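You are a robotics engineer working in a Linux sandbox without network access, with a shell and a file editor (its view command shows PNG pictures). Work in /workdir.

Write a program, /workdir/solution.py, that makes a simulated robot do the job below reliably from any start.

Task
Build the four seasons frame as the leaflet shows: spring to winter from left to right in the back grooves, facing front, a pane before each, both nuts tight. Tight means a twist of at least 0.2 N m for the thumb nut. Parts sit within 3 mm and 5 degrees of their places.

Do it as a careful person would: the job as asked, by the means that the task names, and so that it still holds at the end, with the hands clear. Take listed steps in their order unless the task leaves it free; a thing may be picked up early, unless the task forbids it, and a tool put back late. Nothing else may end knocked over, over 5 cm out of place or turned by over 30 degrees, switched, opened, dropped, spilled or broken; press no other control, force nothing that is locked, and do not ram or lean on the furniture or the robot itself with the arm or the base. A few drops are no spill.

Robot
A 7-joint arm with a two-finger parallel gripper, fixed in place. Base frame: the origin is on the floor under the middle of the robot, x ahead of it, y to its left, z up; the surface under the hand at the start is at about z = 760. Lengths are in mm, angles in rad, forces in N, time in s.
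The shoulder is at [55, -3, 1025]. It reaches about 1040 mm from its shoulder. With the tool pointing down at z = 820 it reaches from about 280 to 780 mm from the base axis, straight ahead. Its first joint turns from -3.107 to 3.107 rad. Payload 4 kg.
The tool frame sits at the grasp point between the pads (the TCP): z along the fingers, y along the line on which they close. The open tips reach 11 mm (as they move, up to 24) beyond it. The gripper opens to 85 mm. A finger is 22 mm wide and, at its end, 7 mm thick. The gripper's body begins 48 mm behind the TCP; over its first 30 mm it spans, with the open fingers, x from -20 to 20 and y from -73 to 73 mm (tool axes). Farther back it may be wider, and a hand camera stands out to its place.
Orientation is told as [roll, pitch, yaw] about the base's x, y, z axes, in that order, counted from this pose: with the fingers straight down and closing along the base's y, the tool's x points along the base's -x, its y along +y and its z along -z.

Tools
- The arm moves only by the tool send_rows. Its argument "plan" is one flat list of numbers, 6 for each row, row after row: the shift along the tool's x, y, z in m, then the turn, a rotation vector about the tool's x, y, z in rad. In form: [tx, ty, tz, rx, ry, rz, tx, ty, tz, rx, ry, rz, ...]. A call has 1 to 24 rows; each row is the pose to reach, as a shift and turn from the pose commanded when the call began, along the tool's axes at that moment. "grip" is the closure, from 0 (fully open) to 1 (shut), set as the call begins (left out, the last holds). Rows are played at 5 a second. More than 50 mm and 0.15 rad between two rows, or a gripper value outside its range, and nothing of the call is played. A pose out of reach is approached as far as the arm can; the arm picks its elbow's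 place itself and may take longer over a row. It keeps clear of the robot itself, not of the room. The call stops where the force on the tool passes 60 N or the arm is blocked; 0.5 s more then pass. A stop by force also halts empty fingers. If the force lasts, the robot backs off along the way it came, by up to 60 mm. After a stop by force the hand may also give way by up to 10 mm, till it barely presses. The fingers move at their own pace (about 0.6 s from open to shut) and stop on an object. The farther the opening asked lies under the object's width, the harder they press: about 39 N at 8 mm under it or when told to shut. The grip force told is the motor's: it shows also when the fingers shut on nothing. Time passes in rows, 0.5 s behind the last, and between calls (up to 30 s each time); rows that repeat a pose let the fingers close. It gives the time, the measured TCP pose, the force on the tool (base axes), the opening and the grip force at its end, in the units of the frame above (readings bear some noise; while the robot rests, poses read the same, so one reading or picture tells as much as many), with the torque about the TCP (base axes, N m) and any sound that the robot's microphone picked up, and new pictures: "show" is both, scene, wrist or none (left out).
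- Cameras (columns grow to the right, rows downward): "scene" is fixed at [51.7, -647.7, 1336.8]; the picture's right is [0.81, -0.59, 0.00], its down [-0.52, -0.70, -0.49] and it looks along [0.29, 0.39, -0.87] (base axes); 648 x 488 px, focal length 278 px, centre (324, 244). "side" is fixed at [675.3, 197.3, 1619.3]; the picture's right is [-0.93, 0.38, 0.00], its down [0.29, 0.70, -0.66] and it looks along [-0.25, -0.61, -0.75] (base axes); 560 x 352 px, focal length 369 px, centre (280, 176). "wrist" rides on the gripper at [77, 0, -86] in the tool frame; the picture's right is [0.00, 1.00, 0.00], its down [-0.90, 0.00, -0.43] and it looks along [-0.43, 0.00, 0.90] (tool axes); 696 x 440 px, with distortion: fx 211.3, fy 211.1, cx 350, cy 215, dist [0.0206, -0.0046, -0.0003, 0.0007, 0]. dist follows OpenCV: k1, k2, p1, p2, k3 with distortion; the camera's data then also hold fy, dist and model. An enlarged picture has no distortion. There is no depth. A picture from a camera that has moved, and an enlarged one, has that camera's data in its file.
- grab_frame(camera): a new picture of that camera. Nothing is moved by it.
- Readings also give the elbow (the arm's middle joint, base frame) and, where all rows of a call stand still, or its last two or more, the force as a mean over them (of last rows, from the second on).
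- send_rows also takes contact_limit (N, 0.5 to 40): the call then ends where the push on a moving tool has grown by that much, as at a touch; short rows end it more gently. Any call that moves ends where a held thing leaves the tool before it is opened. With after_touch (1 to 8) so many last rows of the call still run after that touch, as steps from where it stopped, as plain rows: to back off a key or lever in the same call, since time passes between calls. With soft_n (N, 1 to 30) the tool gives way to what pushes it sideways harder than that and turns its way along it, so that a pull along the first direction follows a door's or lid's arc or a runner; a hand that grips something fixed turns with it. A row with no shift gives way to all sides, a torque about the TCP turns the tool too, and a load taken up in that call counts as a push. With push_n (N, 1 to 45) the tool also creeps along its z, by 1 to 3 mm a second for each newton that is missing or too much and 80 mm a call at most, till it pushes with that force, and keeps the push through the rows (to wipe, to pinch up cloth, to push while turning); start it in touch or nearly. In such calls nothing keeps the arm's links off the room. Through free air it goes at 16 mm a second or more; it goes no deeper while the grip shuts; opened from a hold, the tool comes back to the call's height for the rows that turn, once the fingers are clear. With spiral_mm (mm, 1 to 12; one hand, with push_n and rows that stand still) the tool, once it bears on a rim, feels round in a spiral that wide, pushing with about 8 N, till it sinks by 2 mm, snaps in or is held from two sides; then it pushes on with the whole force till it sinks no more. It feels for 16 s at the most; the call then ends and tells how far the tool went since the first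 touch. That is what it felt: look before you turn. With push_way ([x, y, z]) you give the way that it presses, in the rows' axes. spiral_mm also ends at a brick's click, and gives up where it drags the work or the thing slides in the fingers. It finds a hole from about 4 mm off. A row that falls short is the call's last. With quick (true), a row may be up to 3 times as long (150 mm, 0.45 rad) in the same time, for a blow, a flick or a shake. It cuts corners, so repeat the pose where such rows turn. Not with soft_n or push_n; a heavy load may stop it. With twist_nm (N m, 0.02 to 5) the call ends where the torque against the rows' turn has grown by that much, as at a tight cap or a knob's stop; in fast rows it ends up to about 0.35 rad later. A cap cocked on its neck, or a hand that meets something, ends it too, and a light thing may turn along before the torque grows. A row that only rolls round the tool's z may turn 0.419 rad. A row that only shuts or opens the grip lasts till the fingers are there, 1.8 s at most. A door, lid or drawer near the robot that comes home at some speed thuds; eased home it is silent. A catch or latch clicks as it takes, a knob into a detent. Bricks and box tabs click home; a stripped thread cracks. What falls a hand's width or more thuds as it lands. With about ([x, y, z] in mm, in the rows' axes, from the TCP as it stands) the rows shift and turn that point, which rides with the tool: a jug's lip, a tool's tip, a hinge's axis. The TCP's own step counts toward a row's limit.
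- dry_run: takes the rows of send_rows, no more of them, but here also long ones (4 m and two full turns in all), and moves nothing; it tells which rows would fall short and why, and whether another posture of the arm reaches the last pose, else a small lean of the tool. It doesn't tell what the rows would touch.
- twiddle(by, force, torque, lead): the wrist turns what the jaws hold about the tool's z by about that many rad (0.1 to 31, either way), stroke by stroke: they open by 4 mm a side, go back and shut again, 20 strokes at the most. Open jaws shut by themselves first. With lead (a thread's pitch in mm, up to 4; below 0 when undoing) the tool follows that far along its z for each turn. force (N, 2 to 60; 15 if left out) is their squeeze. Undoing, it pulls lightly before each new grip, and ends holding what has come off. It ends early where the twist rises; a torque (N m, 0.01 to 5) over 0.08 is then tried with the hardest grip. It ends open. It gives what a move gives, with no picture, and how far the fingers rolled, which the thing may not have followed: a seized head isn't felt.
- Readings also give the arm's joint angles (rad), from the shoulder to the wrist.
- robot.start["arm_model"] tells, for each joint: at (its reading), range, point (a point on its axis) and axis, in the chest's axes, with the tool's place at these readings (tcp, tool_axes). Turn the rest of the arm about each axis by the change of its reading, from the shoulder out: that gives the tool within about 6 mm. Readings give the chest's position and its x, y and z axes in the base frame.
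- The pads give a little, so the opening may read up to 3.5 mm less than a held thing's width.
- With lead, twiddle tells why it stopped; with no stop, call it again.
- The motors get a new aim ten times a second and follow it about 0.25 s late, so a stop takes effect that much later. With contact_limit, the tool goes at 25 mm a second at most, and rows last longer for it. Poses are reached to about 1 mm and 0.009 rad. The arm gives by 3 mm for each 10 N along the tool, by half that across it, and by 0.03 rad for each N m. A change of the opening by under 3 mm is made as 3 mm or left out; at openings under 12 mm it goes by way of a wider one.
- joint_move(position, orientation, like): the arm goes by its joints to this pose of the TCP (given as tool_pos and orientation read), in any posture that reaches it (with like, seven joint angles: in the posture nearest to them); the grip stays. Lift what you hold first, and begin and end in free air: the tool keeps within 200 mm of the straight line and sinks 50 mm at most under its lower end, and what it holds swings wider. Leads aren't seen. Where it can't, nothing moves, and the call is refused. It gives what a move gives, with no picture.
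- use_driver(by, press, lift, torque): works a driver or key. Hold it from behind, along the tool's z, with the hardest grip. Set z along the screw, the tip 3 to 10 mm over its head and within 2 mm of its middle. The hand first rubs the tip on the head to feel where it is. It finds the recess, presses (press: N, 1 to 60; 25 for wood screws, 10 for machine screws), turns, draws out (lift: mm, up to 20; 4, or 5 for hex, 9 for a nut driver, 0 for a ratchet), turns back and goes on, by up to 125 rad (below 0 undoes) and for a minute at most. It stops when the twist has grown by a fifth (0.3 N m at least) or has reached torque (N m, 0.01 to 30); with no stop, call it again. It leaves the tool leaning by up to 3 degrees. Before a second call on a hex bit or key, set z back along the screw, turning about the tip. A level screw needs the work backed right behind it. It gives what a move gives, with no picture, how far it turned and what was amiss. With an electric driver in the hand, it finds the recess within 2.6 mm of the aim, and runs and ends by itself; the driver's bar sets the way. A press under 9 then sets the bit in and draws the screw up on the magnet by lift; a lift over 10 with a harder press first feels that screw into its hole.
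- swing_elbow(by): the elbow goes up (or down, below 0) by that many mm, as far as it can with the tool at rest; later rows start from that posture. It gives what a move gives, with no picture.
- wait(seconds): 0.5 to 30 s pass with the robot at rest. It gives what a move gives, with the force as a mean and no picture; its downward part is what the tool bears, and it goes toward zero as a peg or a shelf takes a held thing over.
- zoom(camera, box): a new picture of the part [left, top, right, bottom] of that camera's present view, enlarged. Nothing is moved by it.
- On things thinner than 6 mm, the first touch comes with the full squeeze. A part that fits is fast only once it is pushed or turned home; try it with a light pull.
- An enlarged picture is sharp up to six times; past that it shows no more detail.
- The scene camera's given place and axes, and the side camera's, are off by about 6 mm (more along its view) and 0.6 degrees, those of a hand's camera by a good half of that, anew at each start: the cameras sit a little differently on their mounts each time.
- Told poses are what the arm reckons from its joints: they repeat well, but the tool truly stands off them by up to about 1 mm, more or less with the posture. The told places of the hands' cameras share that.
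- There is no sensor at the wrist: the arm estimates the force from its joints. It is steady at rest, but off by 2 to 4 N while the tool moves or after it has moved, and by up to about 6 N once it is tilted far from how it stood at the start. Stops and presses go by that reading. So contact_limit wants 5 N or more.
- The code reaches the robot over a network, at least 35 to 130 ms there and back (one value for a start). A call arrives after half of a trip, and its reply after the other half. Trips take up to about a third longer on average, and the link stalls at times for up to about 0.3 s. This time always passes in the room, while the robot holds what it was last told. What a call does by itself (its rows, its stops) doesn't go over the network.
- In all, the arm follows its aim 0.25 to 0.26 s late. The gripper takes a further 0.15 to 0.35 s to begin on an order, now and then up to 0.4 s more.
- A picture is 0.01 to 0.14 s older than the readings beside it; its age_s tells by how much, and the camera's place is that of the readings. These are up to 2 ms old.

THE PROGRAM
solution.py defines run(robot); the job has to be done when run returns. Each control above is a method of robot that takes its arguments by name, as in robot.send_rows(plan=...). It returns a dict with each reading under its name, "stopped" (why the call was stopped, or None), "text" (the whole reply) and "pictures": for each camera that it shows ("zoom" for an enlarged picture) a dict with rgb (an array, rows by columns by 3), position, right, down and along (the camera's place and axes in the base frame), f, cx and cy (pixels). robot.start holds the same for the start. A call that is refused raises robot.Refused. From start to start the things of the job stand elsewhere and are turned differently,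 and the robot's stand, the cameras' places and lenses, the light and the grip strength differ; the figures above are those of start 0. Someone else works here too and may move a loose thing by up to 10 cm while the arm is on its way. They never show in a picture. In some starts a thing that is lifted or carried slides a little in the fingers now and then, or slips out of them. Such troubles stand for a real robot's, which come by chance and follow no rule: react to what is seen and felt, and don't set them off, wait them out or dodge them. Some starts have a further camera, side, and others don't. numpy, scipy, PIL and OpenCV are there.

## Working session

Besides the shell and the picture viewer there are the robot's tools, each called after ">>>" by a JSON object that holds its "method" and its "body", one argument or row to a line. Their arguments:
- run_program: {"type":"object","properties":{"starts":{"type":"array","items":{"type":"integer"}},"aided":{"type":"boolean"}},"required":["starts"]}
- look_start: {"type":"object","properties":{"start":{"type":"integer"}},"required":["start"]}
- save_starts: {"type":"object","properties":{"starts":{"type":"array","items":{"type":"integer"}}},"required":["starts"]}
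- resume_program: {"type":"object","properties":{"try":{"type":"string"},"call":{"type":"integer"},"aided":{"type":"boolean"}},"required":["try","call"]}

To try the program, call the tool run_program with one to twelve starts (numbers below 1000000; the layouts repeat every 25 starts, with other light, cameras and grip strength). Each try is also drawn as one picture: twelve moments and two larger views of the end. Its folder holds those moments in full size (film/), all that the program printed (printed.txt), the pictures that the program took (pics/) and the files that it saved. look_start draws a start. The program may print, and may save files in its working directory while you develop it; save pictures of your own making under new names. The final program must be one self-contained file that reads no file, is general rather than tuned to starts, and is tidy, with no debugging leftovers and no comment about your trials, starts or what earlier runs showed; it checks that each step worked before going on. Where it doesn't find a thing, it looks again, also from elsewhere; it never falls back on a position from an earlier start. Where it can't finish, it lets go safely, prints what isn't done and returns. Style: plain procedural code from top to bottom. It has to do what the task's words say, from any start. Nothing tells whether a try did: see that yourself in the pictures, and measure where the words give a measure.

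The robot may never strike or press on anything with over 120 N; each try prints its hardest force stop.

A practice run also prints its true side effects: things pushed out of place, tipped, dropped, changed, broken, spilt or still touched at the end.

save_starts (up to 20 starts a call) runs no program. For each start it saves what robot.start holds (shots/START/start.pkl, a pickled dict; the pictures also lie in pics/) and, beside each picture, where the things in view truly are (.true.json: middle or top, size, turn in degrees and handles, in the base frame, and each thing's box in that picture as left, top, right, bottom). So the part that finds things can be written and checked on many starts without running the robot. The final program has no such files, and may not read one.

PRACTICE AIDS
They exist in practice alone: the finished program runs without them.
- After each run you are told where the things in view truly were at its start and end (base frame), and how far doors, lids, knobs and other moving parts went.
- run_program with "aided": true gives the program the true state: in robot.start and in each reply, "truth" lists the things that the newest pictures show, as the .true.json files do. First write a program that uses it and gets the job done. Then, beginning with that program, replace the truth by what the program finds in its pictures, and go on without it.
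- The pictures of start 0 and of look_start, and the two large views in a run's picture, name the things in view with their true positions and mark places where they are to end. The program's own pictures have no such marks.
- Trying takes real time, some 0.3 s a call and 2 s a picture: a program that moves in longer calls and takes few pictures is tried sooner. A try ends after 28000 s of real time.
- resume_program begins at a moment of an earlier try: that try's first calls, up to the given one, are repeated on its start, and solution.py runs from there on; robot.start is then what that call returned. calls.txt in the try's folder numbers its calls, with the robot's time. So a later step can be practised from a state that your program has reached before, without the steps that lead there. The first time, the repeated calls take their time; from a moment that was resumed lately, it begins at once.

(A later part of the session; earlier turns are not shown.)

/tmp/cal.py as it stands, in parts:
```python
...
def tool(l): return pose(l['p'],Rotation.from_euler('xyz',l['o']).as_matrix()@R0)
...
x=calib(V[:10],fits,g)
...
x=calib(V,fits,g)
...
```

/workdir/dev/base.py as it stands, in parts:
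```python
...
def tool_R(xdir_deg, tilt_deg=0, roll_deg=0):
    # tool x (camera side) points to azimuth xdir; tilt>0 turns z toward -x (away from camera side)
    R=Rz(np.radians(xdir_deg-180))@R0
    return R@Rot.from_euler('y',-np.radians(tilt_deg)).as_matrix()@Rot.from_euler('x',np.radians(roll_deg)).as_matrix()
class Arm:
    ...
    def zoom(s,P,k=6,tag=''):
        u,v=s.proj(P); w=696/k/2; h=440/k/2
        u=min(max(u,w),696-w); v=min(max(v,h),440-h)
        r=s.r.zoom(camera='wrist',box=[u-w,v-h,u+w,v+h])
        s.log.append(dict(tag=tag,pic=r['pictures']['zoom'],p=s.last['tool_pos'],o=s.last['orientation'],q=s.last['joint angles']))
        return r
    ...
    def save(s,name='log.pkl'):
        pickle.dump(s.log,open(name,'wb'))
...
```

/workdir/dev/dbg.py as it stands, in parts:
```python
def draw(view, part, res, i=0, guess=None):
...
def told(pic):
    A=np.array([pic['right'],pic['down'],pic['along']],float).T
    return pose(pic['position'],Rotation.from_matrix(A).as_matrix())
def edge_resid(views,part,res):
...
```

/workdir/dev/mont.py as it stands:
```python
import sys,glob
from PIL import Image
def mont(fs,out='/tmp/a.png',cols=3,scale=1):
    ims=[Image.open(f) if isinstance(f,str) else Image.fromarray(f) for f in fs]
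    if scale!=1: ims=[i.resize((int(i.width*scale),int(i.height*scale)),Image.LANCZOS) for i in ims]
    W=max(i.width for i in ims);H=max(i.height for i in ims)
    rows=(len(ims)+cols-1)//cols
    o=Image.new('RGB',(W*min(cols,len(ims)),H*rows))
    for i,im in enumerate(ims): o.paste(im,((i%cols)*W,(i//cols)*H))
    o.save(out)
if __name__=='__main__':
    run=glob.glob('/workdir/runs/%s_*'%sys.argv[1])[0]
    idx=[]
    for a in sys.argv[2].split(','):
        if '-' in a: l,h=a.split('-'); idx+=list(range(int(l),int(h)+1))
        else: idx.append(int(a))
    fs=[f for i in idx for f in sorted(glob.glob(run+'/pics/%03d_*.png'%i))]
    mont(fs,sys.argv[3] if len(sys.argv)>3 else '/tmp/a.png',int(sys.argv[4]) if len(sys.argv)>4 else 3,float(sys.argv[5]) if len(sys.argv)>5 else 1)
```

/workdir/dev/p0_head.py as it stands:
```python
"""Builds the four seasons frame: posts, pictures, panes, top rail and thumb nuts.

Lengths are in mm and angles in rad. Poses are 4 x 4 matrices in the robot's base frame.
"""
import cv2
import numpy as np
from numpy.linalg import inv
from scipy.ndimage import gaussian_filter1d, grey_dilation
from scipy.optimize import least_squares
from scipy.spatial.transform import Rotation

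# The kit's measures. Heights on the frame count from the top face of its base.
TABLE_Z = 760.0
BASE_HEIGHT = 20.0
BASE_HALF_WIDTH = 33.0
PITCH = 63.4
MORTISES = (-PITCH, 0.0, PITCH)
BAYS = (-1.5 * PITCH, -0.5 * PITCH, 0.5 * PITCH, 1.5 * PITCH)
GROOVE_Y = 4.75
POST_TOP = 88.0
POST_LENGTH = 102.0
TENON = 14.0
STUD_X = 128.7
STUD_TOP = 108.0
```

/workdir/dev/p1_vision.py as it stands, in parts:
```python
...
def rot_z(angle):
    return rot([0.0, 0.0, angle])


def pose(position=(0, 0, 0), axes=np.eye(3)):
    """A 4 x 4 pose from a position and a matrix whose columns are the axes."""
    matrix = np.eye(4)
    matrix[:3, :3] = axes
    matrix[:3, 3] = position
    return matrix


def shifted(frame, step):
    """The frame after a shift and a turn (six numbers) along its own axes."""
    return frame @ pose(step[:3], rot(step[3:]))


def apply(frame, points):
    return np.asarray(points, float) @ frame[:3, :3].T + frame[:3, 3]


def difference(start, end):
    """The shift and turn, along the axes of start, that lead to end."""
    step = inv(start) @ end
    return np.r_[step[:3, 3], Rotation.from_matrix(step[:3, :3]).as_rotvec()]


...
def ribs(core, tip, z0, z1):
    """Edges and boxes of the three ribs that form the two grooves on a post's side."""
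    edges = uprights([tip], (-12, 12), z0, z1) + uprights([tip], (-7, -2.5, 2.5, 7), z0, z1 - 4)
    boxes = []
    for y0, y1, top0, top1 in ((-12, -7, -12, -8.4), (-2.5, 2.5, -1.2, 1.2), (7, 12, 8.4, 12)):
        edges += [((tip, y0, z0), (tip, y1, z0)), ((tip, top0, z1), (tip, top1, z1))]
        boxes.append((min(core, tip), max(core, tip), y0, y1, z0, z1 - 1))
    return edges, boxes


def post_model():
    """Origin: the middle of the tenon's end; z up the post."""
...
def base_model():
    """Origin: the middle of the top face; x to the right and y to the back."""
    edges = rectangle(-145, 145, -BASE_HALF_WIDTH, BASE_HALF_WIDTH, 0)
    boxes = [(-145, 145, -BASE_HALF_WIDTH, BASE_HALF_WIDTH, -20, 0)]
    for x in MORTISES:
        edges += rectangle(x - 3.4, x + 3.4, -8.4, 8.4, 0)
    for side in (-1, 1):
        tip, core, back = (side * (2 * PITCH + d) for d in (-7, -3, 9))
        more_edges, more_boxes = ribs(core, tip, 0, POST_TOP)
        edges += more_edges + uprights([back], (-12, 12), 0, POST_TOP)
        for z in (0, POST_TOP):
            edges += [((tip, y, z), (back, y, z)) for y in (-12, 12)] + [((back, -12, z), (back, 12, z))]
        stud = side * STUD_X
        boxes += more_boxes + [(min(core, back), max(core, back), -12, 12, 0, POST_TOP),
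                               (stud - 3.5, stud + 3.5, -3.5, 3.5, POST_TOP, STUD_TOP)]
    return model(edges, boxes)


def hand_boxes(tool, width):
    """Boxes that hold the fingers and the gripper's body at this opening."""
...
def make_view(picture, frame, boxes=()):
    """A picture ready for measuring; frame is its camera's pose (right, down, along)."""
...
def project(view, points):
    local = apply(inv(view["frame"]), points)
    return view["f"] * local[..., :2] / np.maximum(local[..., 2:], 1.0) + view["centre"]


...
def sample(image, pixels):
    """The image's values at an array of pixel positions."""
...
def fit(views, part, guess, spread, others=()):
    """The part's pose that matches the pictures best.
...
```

View /tmp/a.png

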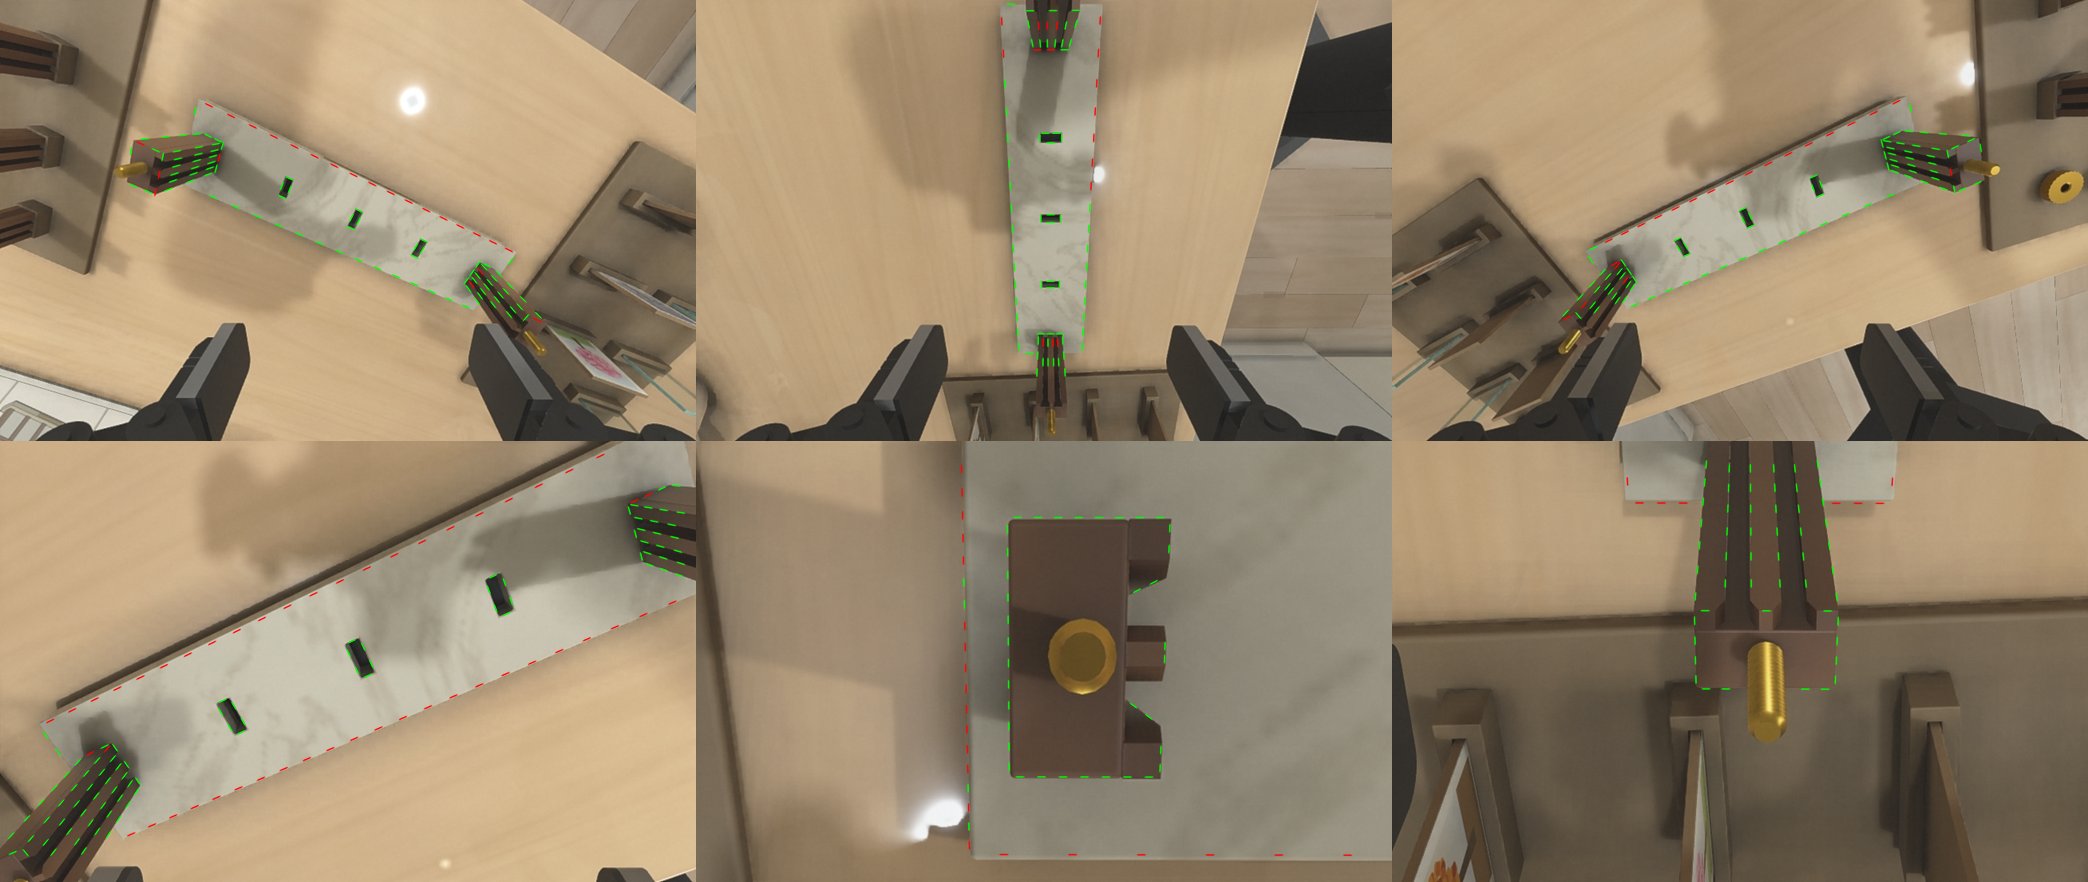

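```bash
cd /workdir; sed -i 's/BASE_HALF_WIDTH = 33.0/BASE_HALF_WIDTH = 33.9/' dev/p0_head.py; sed -i 's/rectangle(-145, 145, -BASE/rectangle(-144.9, 144.9, -BASE/' dev/p1_vision.py
cat >> /tmp/cal.py <<'E'
# dims by LS on the matches
p=r['pieces']; P=p['points']
def res(z):
    Q=P.copy(); sg=np.sign(Q[:,0]); ax=np.abs(Q[:,0]); 
    inner=(np.abs(Q[:,1])<13)&(ax<140)
    Q[:,0]+=np.where(inner&(ax>50)&(ax<80),sg*z[12],0)+np.where(inner&(ax>100),sg*z[13],0)+np.where(inner&(ax>135),sg*z[14],0)
    Q[:,2]+=np.where(Q[:,2]>87.9,z[15],0)
    o=np.zeros(len(Q))
    for i,v in enumerate(V):
        m=p['view']==i; w=dict(v,frame=shifted(v['frame'],z[:6]))
        o[m]=((project(w,apply(shifted(g,z[6:12]),Q[m]))-r['matches'][m])*p['normal'][m]).sum(1)/p['scale'][m]*np.sqrt(r['support'][m])
    return np.r_[o/.2,z[:12]/[3,3,3,.006,.006,.006,10,10,3,.003,.003,.1]]
s=least_squares(res,np.r_[x,0,0,0,0],loss='soft_l1',x_scale='jac'); print('DIMS',s.x.round(4),np.sqrt(np.mean(s.fun**2))*.2)
delta=x[:6]
L6=pickle.load(open('/workdir/runs/006_start2/log.pkl','rb'))
POST=post_model(); ims=[]
for i,gp in((4,pose([285.5,-457.5,816],rot_z(np.radians(-139)))),(6,pose([469,-294,784],rot_z(np.radians(-135)))),(7,pose([469,-294,784],rot_z(np.radians(-135)))),(9,pose([469,-294,780],rot_z(np.radians(-135))))):
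    l=L6[i]; v=make_view(l['pic'],shifted(told(l['pic']),delta),hand_boxes(tool(l),24))
    r=fit([v],POST,gp,[1.5,1,1.5,.005,.015,.01]); print('POST',(inv(g2)@r['frame'])[:3,3].round(2),difference(tool(l),r['frame']@pose(axes=np.diag([1,-1,-1.]))).round(3),r['quality'],r['doubt'].round(3))
    ims.append(draw(v,POST,r))
    if i==7: edge_resid([v],POST,r)
mont(ims,'/tmp/a.png',2)
E
python3 /tmp/cal.py | awk 'NR>10&&NR<18 || /DIMS/{f=0} /DIMS/{g=1} g||(NR>10&&NR<18)'
```

```text
[-2.2752 -1.6237 -2.0711  0.0002 -0.0067  0.0011  2.5248  0.0201  0.1955 -0.0008  0.0006 -0.0201] 0.17003637523370324
[-2.2751 -1.3979 -2.9862 -0.0006 -0.0059 -0.0034  2.5371  0.0085  1.1628 -0.0015  0.0006 -0.0156] 0.15874864939088718
[[  -0.7058    0.7084    0.0008  470.2364]
 [  -0.7084   -0.7058   -0.0018 -292.8079]
 [  -0.0007   -0.0019    1.      781.1335]
 [   0.        0.        0.        1.    ]] 0.6687893552945562
[[-144.9, 33.9, 0.0], [-144.9, -33.9, 0.0]] 29 [ 0.22  0.   -0.21]
DIMS [-2.2383 -1.5343 -2.8329 -0.0008 -0.006  -0.0035  2.5273  0.0028  0.9984 -0.0017  0.001  -0.0155 -0.0153  0.0503 -0.1898 -0.0437] 0.14352589829261517
POST [246.92 -14.33  35.17] [  0.322  -0.122 105.683   0.007   0.005  -0.001] 0.6713448080160733 [0.206 0.12  0.481 0.002 0.003 0.008]
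POST [0.79 0.2  3.83] [  0.572  -0.185 105.308   0.006  -0.006   0.002] 0.7228517519477342 [0.355 0.104 0.846 0.002 0.007 0.008]
POST [0.94 0.23 3.98] [  0.722  -0.22  105.159   0.008   0.002   0.   ] 0.6745350999409762 [0.18  0.106 0.418 0.001 0.003 0.007]
[[3.0, -8.0, 0.0], [3.0, 8.0, 0.0]] 3 [-0.03  0.    0.01]
[[-7.0, -12.0, 102.0], [-7.0, -8.4, 102.0]] 2 [-0.03 -0.    0.03]
[[-7.0, -1.2, 102.0], [-7.0, 1.2, 102.0]] 1 [-0.04  0.    0.04]
[[-7.0, 8.4, 102.0], [-7.0, 12.0, 102.0]] 2 [-0.02 -0.    0.02]
[[7.0, -12.0, 14.0], [7.0, -12.0, 102.0]] 9 [-0.  0. -0.]
[[7.0, 12.0, 14.0], [7.0, 12.0, 102.0]] 11 [ 0.    0.04 -0.  ]
[[7.0, -7.0, 14.0], [7.0, -7.0, 98.0]] 10 [-0.01  0.04 -0.  ]
[[7.0, -2.5, 14.0], [7.0, -2.5, 98.0]] 11 [ 0.02 -0.15  0.  ]
[[7.0, 2.5, 14.0], [7.0, 2.5, 98.0]] 11 [-0.01  0.26  0.  ]
[[7.0, 7.0, 14.0], [7.0, 7.0, 98.0]] 11 [-0.   -0.12  0.  ]
[[7.0, -12.0, 14.0], [7.0, -7.0, 14.0]] 2 [-0.  0.  0.]
[[7.0, -12.0, 102.0], [7.0, -8.4, 102.0]] 2 [ 0.02  0.   -0.01]
[[7.0, -1.2, 102.0], [7.0, 1.2, 102.0]] 1 [ 0.02  0.   -0.01]
[[7.0, 7.0, 14.0], [7.0, 12.0, 14.0]] 2 [ 0.07  0.   -0.03]
[[7.0, 8.4, 102.0], [7.0, 12.0, 102.0]] 2 [ 0.03 -0.   -0.03]
[[-7.0, 12.0, 102.0], [7.0, 12.0, 102.0]] 4 [ 0.   -0.14 -0.01]
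POST [ 1.21  0.7  -0.8 ] [  0.348   0.094 105.639   0.004  -0.009   0.001] 0.6930008797895961 [0.361 0.101 0.861 0.002 0.007 0.008]
```

View /tmp/a.png

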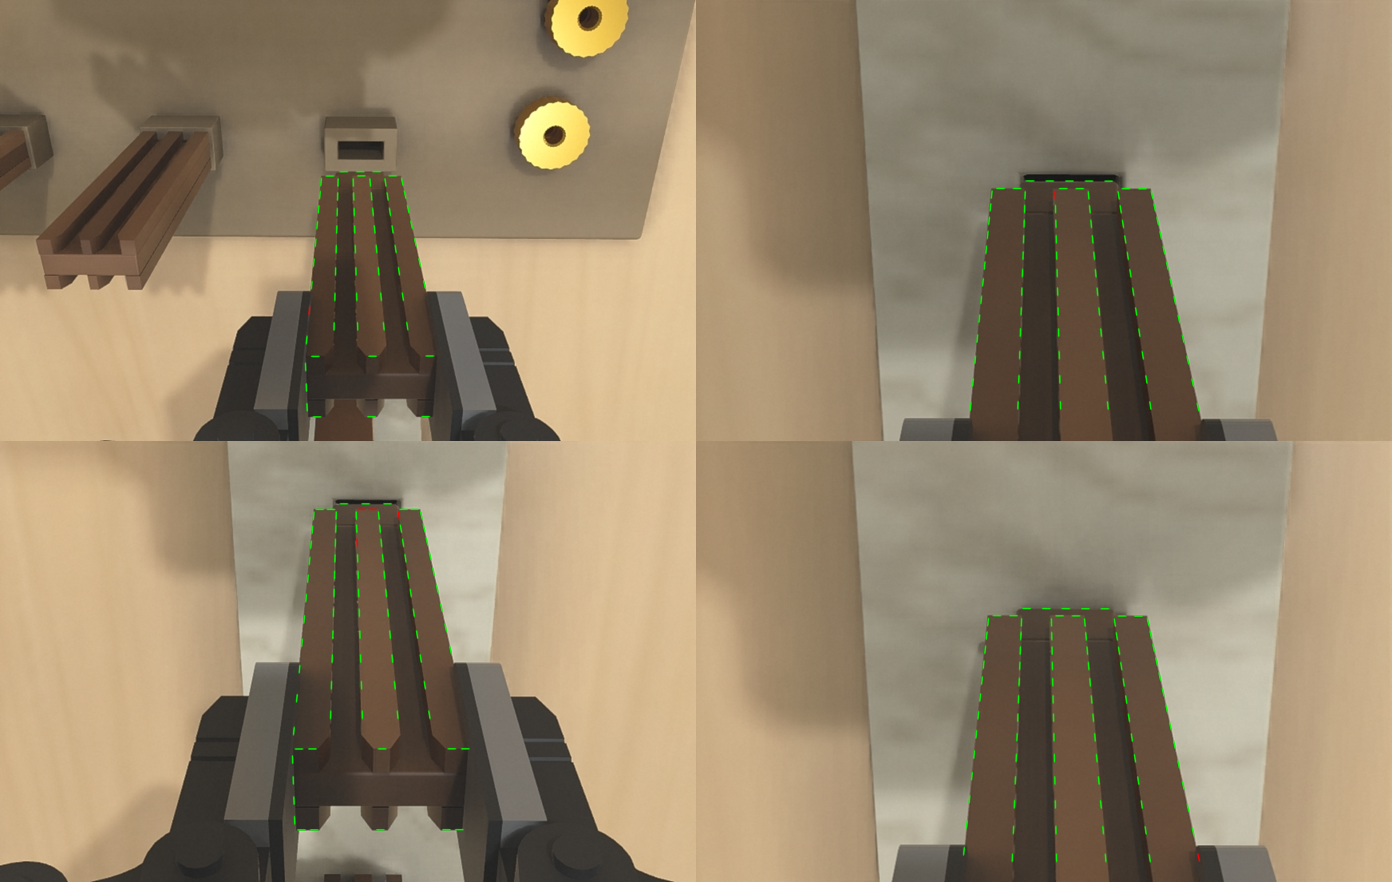

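```bash
cd /workdir; sed -i 's/(-7, -2.5, 2.5, 7), z0/(-6.9, -2.7, 2.7, 6.9), z0/; s/((-12, -7, -12, -8.4), (-2.5, 2.5, -1.2, 1.2), (7, 12, 8.4, 12))/((-12, -6.9, -12, -8.4), (-2.7, 2.7, -1.2, 1.2), (6.9, 12, 8.4, 12))/' dev/p1_vision.py; sed -i 's/GROOVE_Y = 4.75/GROOVE_Y = 4.8/' dev/p0_head.py
python3 - <<'E'
import json,glob,numpy as np,collections
acc=collections.defaultdict(list)
for s in range(40):
    th={}
    for f in sorted(glob.glob(f'shots/{s}/pics/*.true.json')):
        for t in json.load(open(f))['things']: th[(t['name'],tuple(t['centre']))]=t
    T=list(th.values())
    for b in T:
        if 'board' not in b['name']: continue
        a=np.radians(b['yaw']); R=np.array([[np.cos(a),np.sin(a)],[-np.sin(a),np.cos(a)]])
        for t in T:
            d=R@(np.array(t['centre'][:2])-b['centre'][:2])
            if abs(d[0])<100 and abs(d[1])<150 and t is not b and 'nut' not in t['name']:
                acc[(b['name'],t['name'],round(d[0]/30),round(d[1]/34))].append([*d,t['yaw']-b['yaw']])
for k,v in sorted(acc.items()): print(k,len(v),np.mean(v,0).round(2),np.std(v,0).round(2))
E
cat > dev/e4.py <<'E'
def run(robot):
    a=Arm(robot)
    def camat(c,R): return np.array(c)-R@np.array([75,0,-86.])
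    def go(p,R,**k):
        a.go(p,R,**k); a.last=robot.wait(seconds=.5)
    R=tool_R(225)
    go(camat([263,-516,1080],R),R); a.zoom([263,-516,770],2,'pb'); a.zoom([138,-455,786],6,'rail'); a.zoom([306,-649,786],6,'rail'); a.zoom([286,-457,786],6,'sock')
    go(camat([150,-465,1000],R),R); a.zoom([150,-465,786],4,'rail')
    go(camat([640,-76,1080],R),R); a.zoom([662,-76,770],2,'qb'); a.zoom([604,-89,784],6,'hold'); a.zoom([669,-18,784],6,'hold')
    R=tool_R(170)
    go(camat([480,20,1000],R),R); a.zoom([620,-110,810],2.5,'face')
    R=tool_R(180)
    go([400,-380,1180],R); a.zoom([400,-380,770],1,'survey')
    R=tool_R(225,-25)
    go([380,-360,1180],R); a.zoom([400,-380,770],1,'survey')
    R=tool_R(315,-25)
    go([330,-310,1180],R); a.zoom([400,-380,770],1,'survey')
    a.save()
E
cat dev/base.py dev/e4.py > solution.py
```

```text
('frame post board', 'frame post', -2, -1) 21 [-54.92 -30.09   0.  ] [0.49 0.59 0.  ]
('frame post board', 'frame post', -2, 1) 21 [-55.17  38.03   0.  ] [0.45 0.48 0.  ]
('frame post board', 'frame post', -2, 3) 21 [-55.14 106.09   0.  ] [0.77 0.51 0.  ]
('frame post board', 'top rail', 2, 0) 21 [54.99  0.15 90.  ] [0.46 0.56 0.  ]
('picture board', 'autumn picture', 2, 3) 16 [47.57 97.91  0.  ] [0.89 0.64 0.  ]
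('picture board', 'clear pane', -2, -3) 16 [ -47.94 -100.15    0.  ] [0.53 0.47 0.  ]
('picture board', 'clear pane', -2, -1) 16 [-48.28 -34.2    0.  ] [0.32 0.42 0.  ]
('picture board', 'clear pane', -2, 1) 16 [-48.26  31.94   0.  ] [0.54 0.48 0.  ]
('picture board', 'clear pane', -2, 3) 16 [-48.11  97.76   0.  ] [0.81 0.46 0.  ]
('picture board', 'spring picture', 2, 1) 16 [47.92 31.96  0.  ] [0.46 0.37 0.  ]
('picture board', 'summer picture', 2, -3) 16 [  48.07 -100.04    0.  ] [0.45 0.59 0.  ]
('picture board', 'winter picture', 2, -1) 16 [ 47.95 -34.03   0.  ] [0.4  0.53 0.  ]
```

>>> {"method": "run_program", "body": {
  "starts": [2]
}}

```text
start 2: the program ran to its end; ended at 27 s after 26 calls; force stops 0; side effects: none; picture: runs/008_start2/film.png
truly, at the start (base frame, mm): frame post middle [286.0, -457.0, 821.0], turned -139.0 degrees; frame post middle [330.0, -509.0, 821.0], turned -139.0 degrees; frame post middle [374.0, -561.0, 821.0], turned -139.0 degrees; spring picture middle [653.0, -133.0, 811.0], turned -132.0 degrees; clear pane middle [620.0, 27.0, 811.0], turned -132.0 degrees; summer picture middle [555.0, -45.0, 811.0], turned -132.0 degrees; clear pane middle [669.0, -18.0, 811.0], turned -132.0 degrees; autumn picture middle [702.0, -178.0, 811.0], turned -132.0 degrees; clear pane middle [718.0, -62.0, 811.0], turned -132.0 degrees; winter picture middle [604.0, -89.0, 811.0], turned -132.0 degrees; clear pane middle [766.0, -107.0, 811.0], turned -132.0 degrees; top rail middle [222.0, -552.0, 781.0], turned -49.0 degrees; thumb nut middle [235.0, -406.0, 774.0], turned -17.0 degrees; thumb nut middle [199.0, -429.0, 774.0], turned -139.0 degrees; frame post board middle [263.0, -516.0, 772.0], turned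 -139.0 degrees; frame base middle [470.0, -293.0, 824.0], turned -135.0 degrees
truly, at the end (base frame, mm): frame post middle [286.0, -457.0, 821.0], turned -139.0 degrees; frame post middle [330.0, -509.0, 821.0], turned -139.0 degrees; frame post middle [374.0, -561.0, 821.0], turned -139.0 degrees; spring picture middle [653.0, -133.0, 811.0], turned -132.0 degrees; clear pane middle [620.0, 27.0, 811.0], turned -132.0 degrees; summer picture middle [555.0, -45.0, 811.0], turned -132.0 degrees; clear pane middle [669.0, -18.0, 811.0], turned -132.0 degrees; autumn picture middle [702.0, -178.0, 811.0], turned -132.0 degrees; clear pane middle [718.0, -62.0, 811.0], turned -132.0 degrees; winter picture middle [604.0, -89.0, 811.0], turned -132.0 degrees; clear pane middle [766.0, -107.0, 811.0], turned -132.0 degrees; top rail middle [222.0, -552.0, 781.0], turned -49.0 degrees; thumb nut middle [235.0, -406.0, 774.0], turned -17.0 degrees; thumb nut middle [199.0, -429.0, 774.0], turned -139.0 degrees; frame base middle [470.0, -293.0, 824.0], turned -135.0 degrees
go [ 316. -463.  994.] err [-0.4 -0.5 -0.1] [ 0.0014 -0.0014 -0.0004] None [-1.122, 0.567, -0.093, 1.253, 0.051, 1.325, -1.323]
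go [ 203. -412.  914.] err [-0.4  0.8  1. ] [ 0.      0.0028 -0.0004] None [-1.279, 0.442, -0.058, 1.745, 0.033, 0.958, -1.147]
go [693. -23. 994.] err [-0.7  0.5  0.3] [0.0007 0.0007 0.0016] None [-0.087, 0.867, -0.157, 0.691, 0.119, 1.59, -2.367]
go [553.9   7.  914. ] err [-0.2  0.3  0.3] [ 0.003  -0.0005  0.0015] None [0.33, 0.586, 0.511, 1.557, -0.316, 1.08, -3.056]
go [ 400 -380 1180] err [-2.8  1.8  0.8] [-0.002 -0.007 -0.005] None [-0.559, 0.546, 0.712, 0.757, -0.377, 1.925, -2.091]
go [ 380 -360 1180] err [ 0.   0.3 -0.2] [ 0.0014  0.0037 -0.0001] None [-0.241, 0.483, 0.67, 0.958, 0.147, 1.766, -1.477]
go [ 330 -310 1180] err [-0.4 -0.4  0.5] [0.0016 0.0017 0.0058] None [-0.183, -0.119, 0.618, 1.611, 0.059, 1.192, 0.021]
```

```bash
cd /workdir; cat > /tmp/o.py <<'E'
import sys,pickle,time; sys.path.insert(0,'/workdir/dev')
for f in('p0_head','p1_vision','dbg'): exec(open('/workdir/dev/%s.py'%f).read())
from mont import mont
L=pickle.load(open('/workdir/runs/008_start2/log.pkl','rb'))
d=np.array([-2.27,-1.55,-2.2,-.0003,-.0063,-.003])
V=[make_view(l['pic'],shifted(told(l['pic']),d)) for l in L]
def o(i,F,z,cx,cy,hw,hh,s,st):
    xs=cx+np.arange(-hw*s,hw*s)/s; ys=cy+np.arange(-hh*s,hh*s)/s
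    P=np.stack(np.broadcast_arrays(xs[None],ys[:,None],z),-1)
    im=sample(V[i]['rgb'],project(V[i],apply(F,P))).copy()
    for j,a in enumerate(xs):
        if abs(a/st-round(a/st))<1e-6: im[:10,j]=255; im[::6,j]=255; cv2.putText(im,'%g'%round(a),(j-10,22),0,.36,(255,255,255))
    for j,a in enumerate(ys):
        if abs(a/st-round(a/st))<1e-6: im[j,:10]=255; im[j,::6]=255; cv2.putText(im,'%g'%round(a),(12,j+4),0,.36,(255,255,255))
    return im
PB=pose([263,-516,0],rot_z(np.radians(-139))); QB=pose([662,-76,0],rot_z(np.radians(-132)))
mont([o(0,PB,768,0,0,160,160,1.5,50),o(4,PB,786,55,-120,30,30,8,5),o(2,PB,786,55,120,30,30,8,5),o(3,PB,784,-55,-30,30,30,8,5),
 o(5,QB,768,0,0,160,160,1.5,50),o(6,QB,784,48,-34,40,40,6,5),o(7,QB,784,-48,-34,40,40,6,5),o(0,PB,784,55,-80,40,40,6,5)],'/tmp/a.png',4)
mont([l['pic']['rgb'] for l in L[8:]],'/tmp/b.png',2)
E
python3 /tmp/o.py
```

```text
(no output)
```

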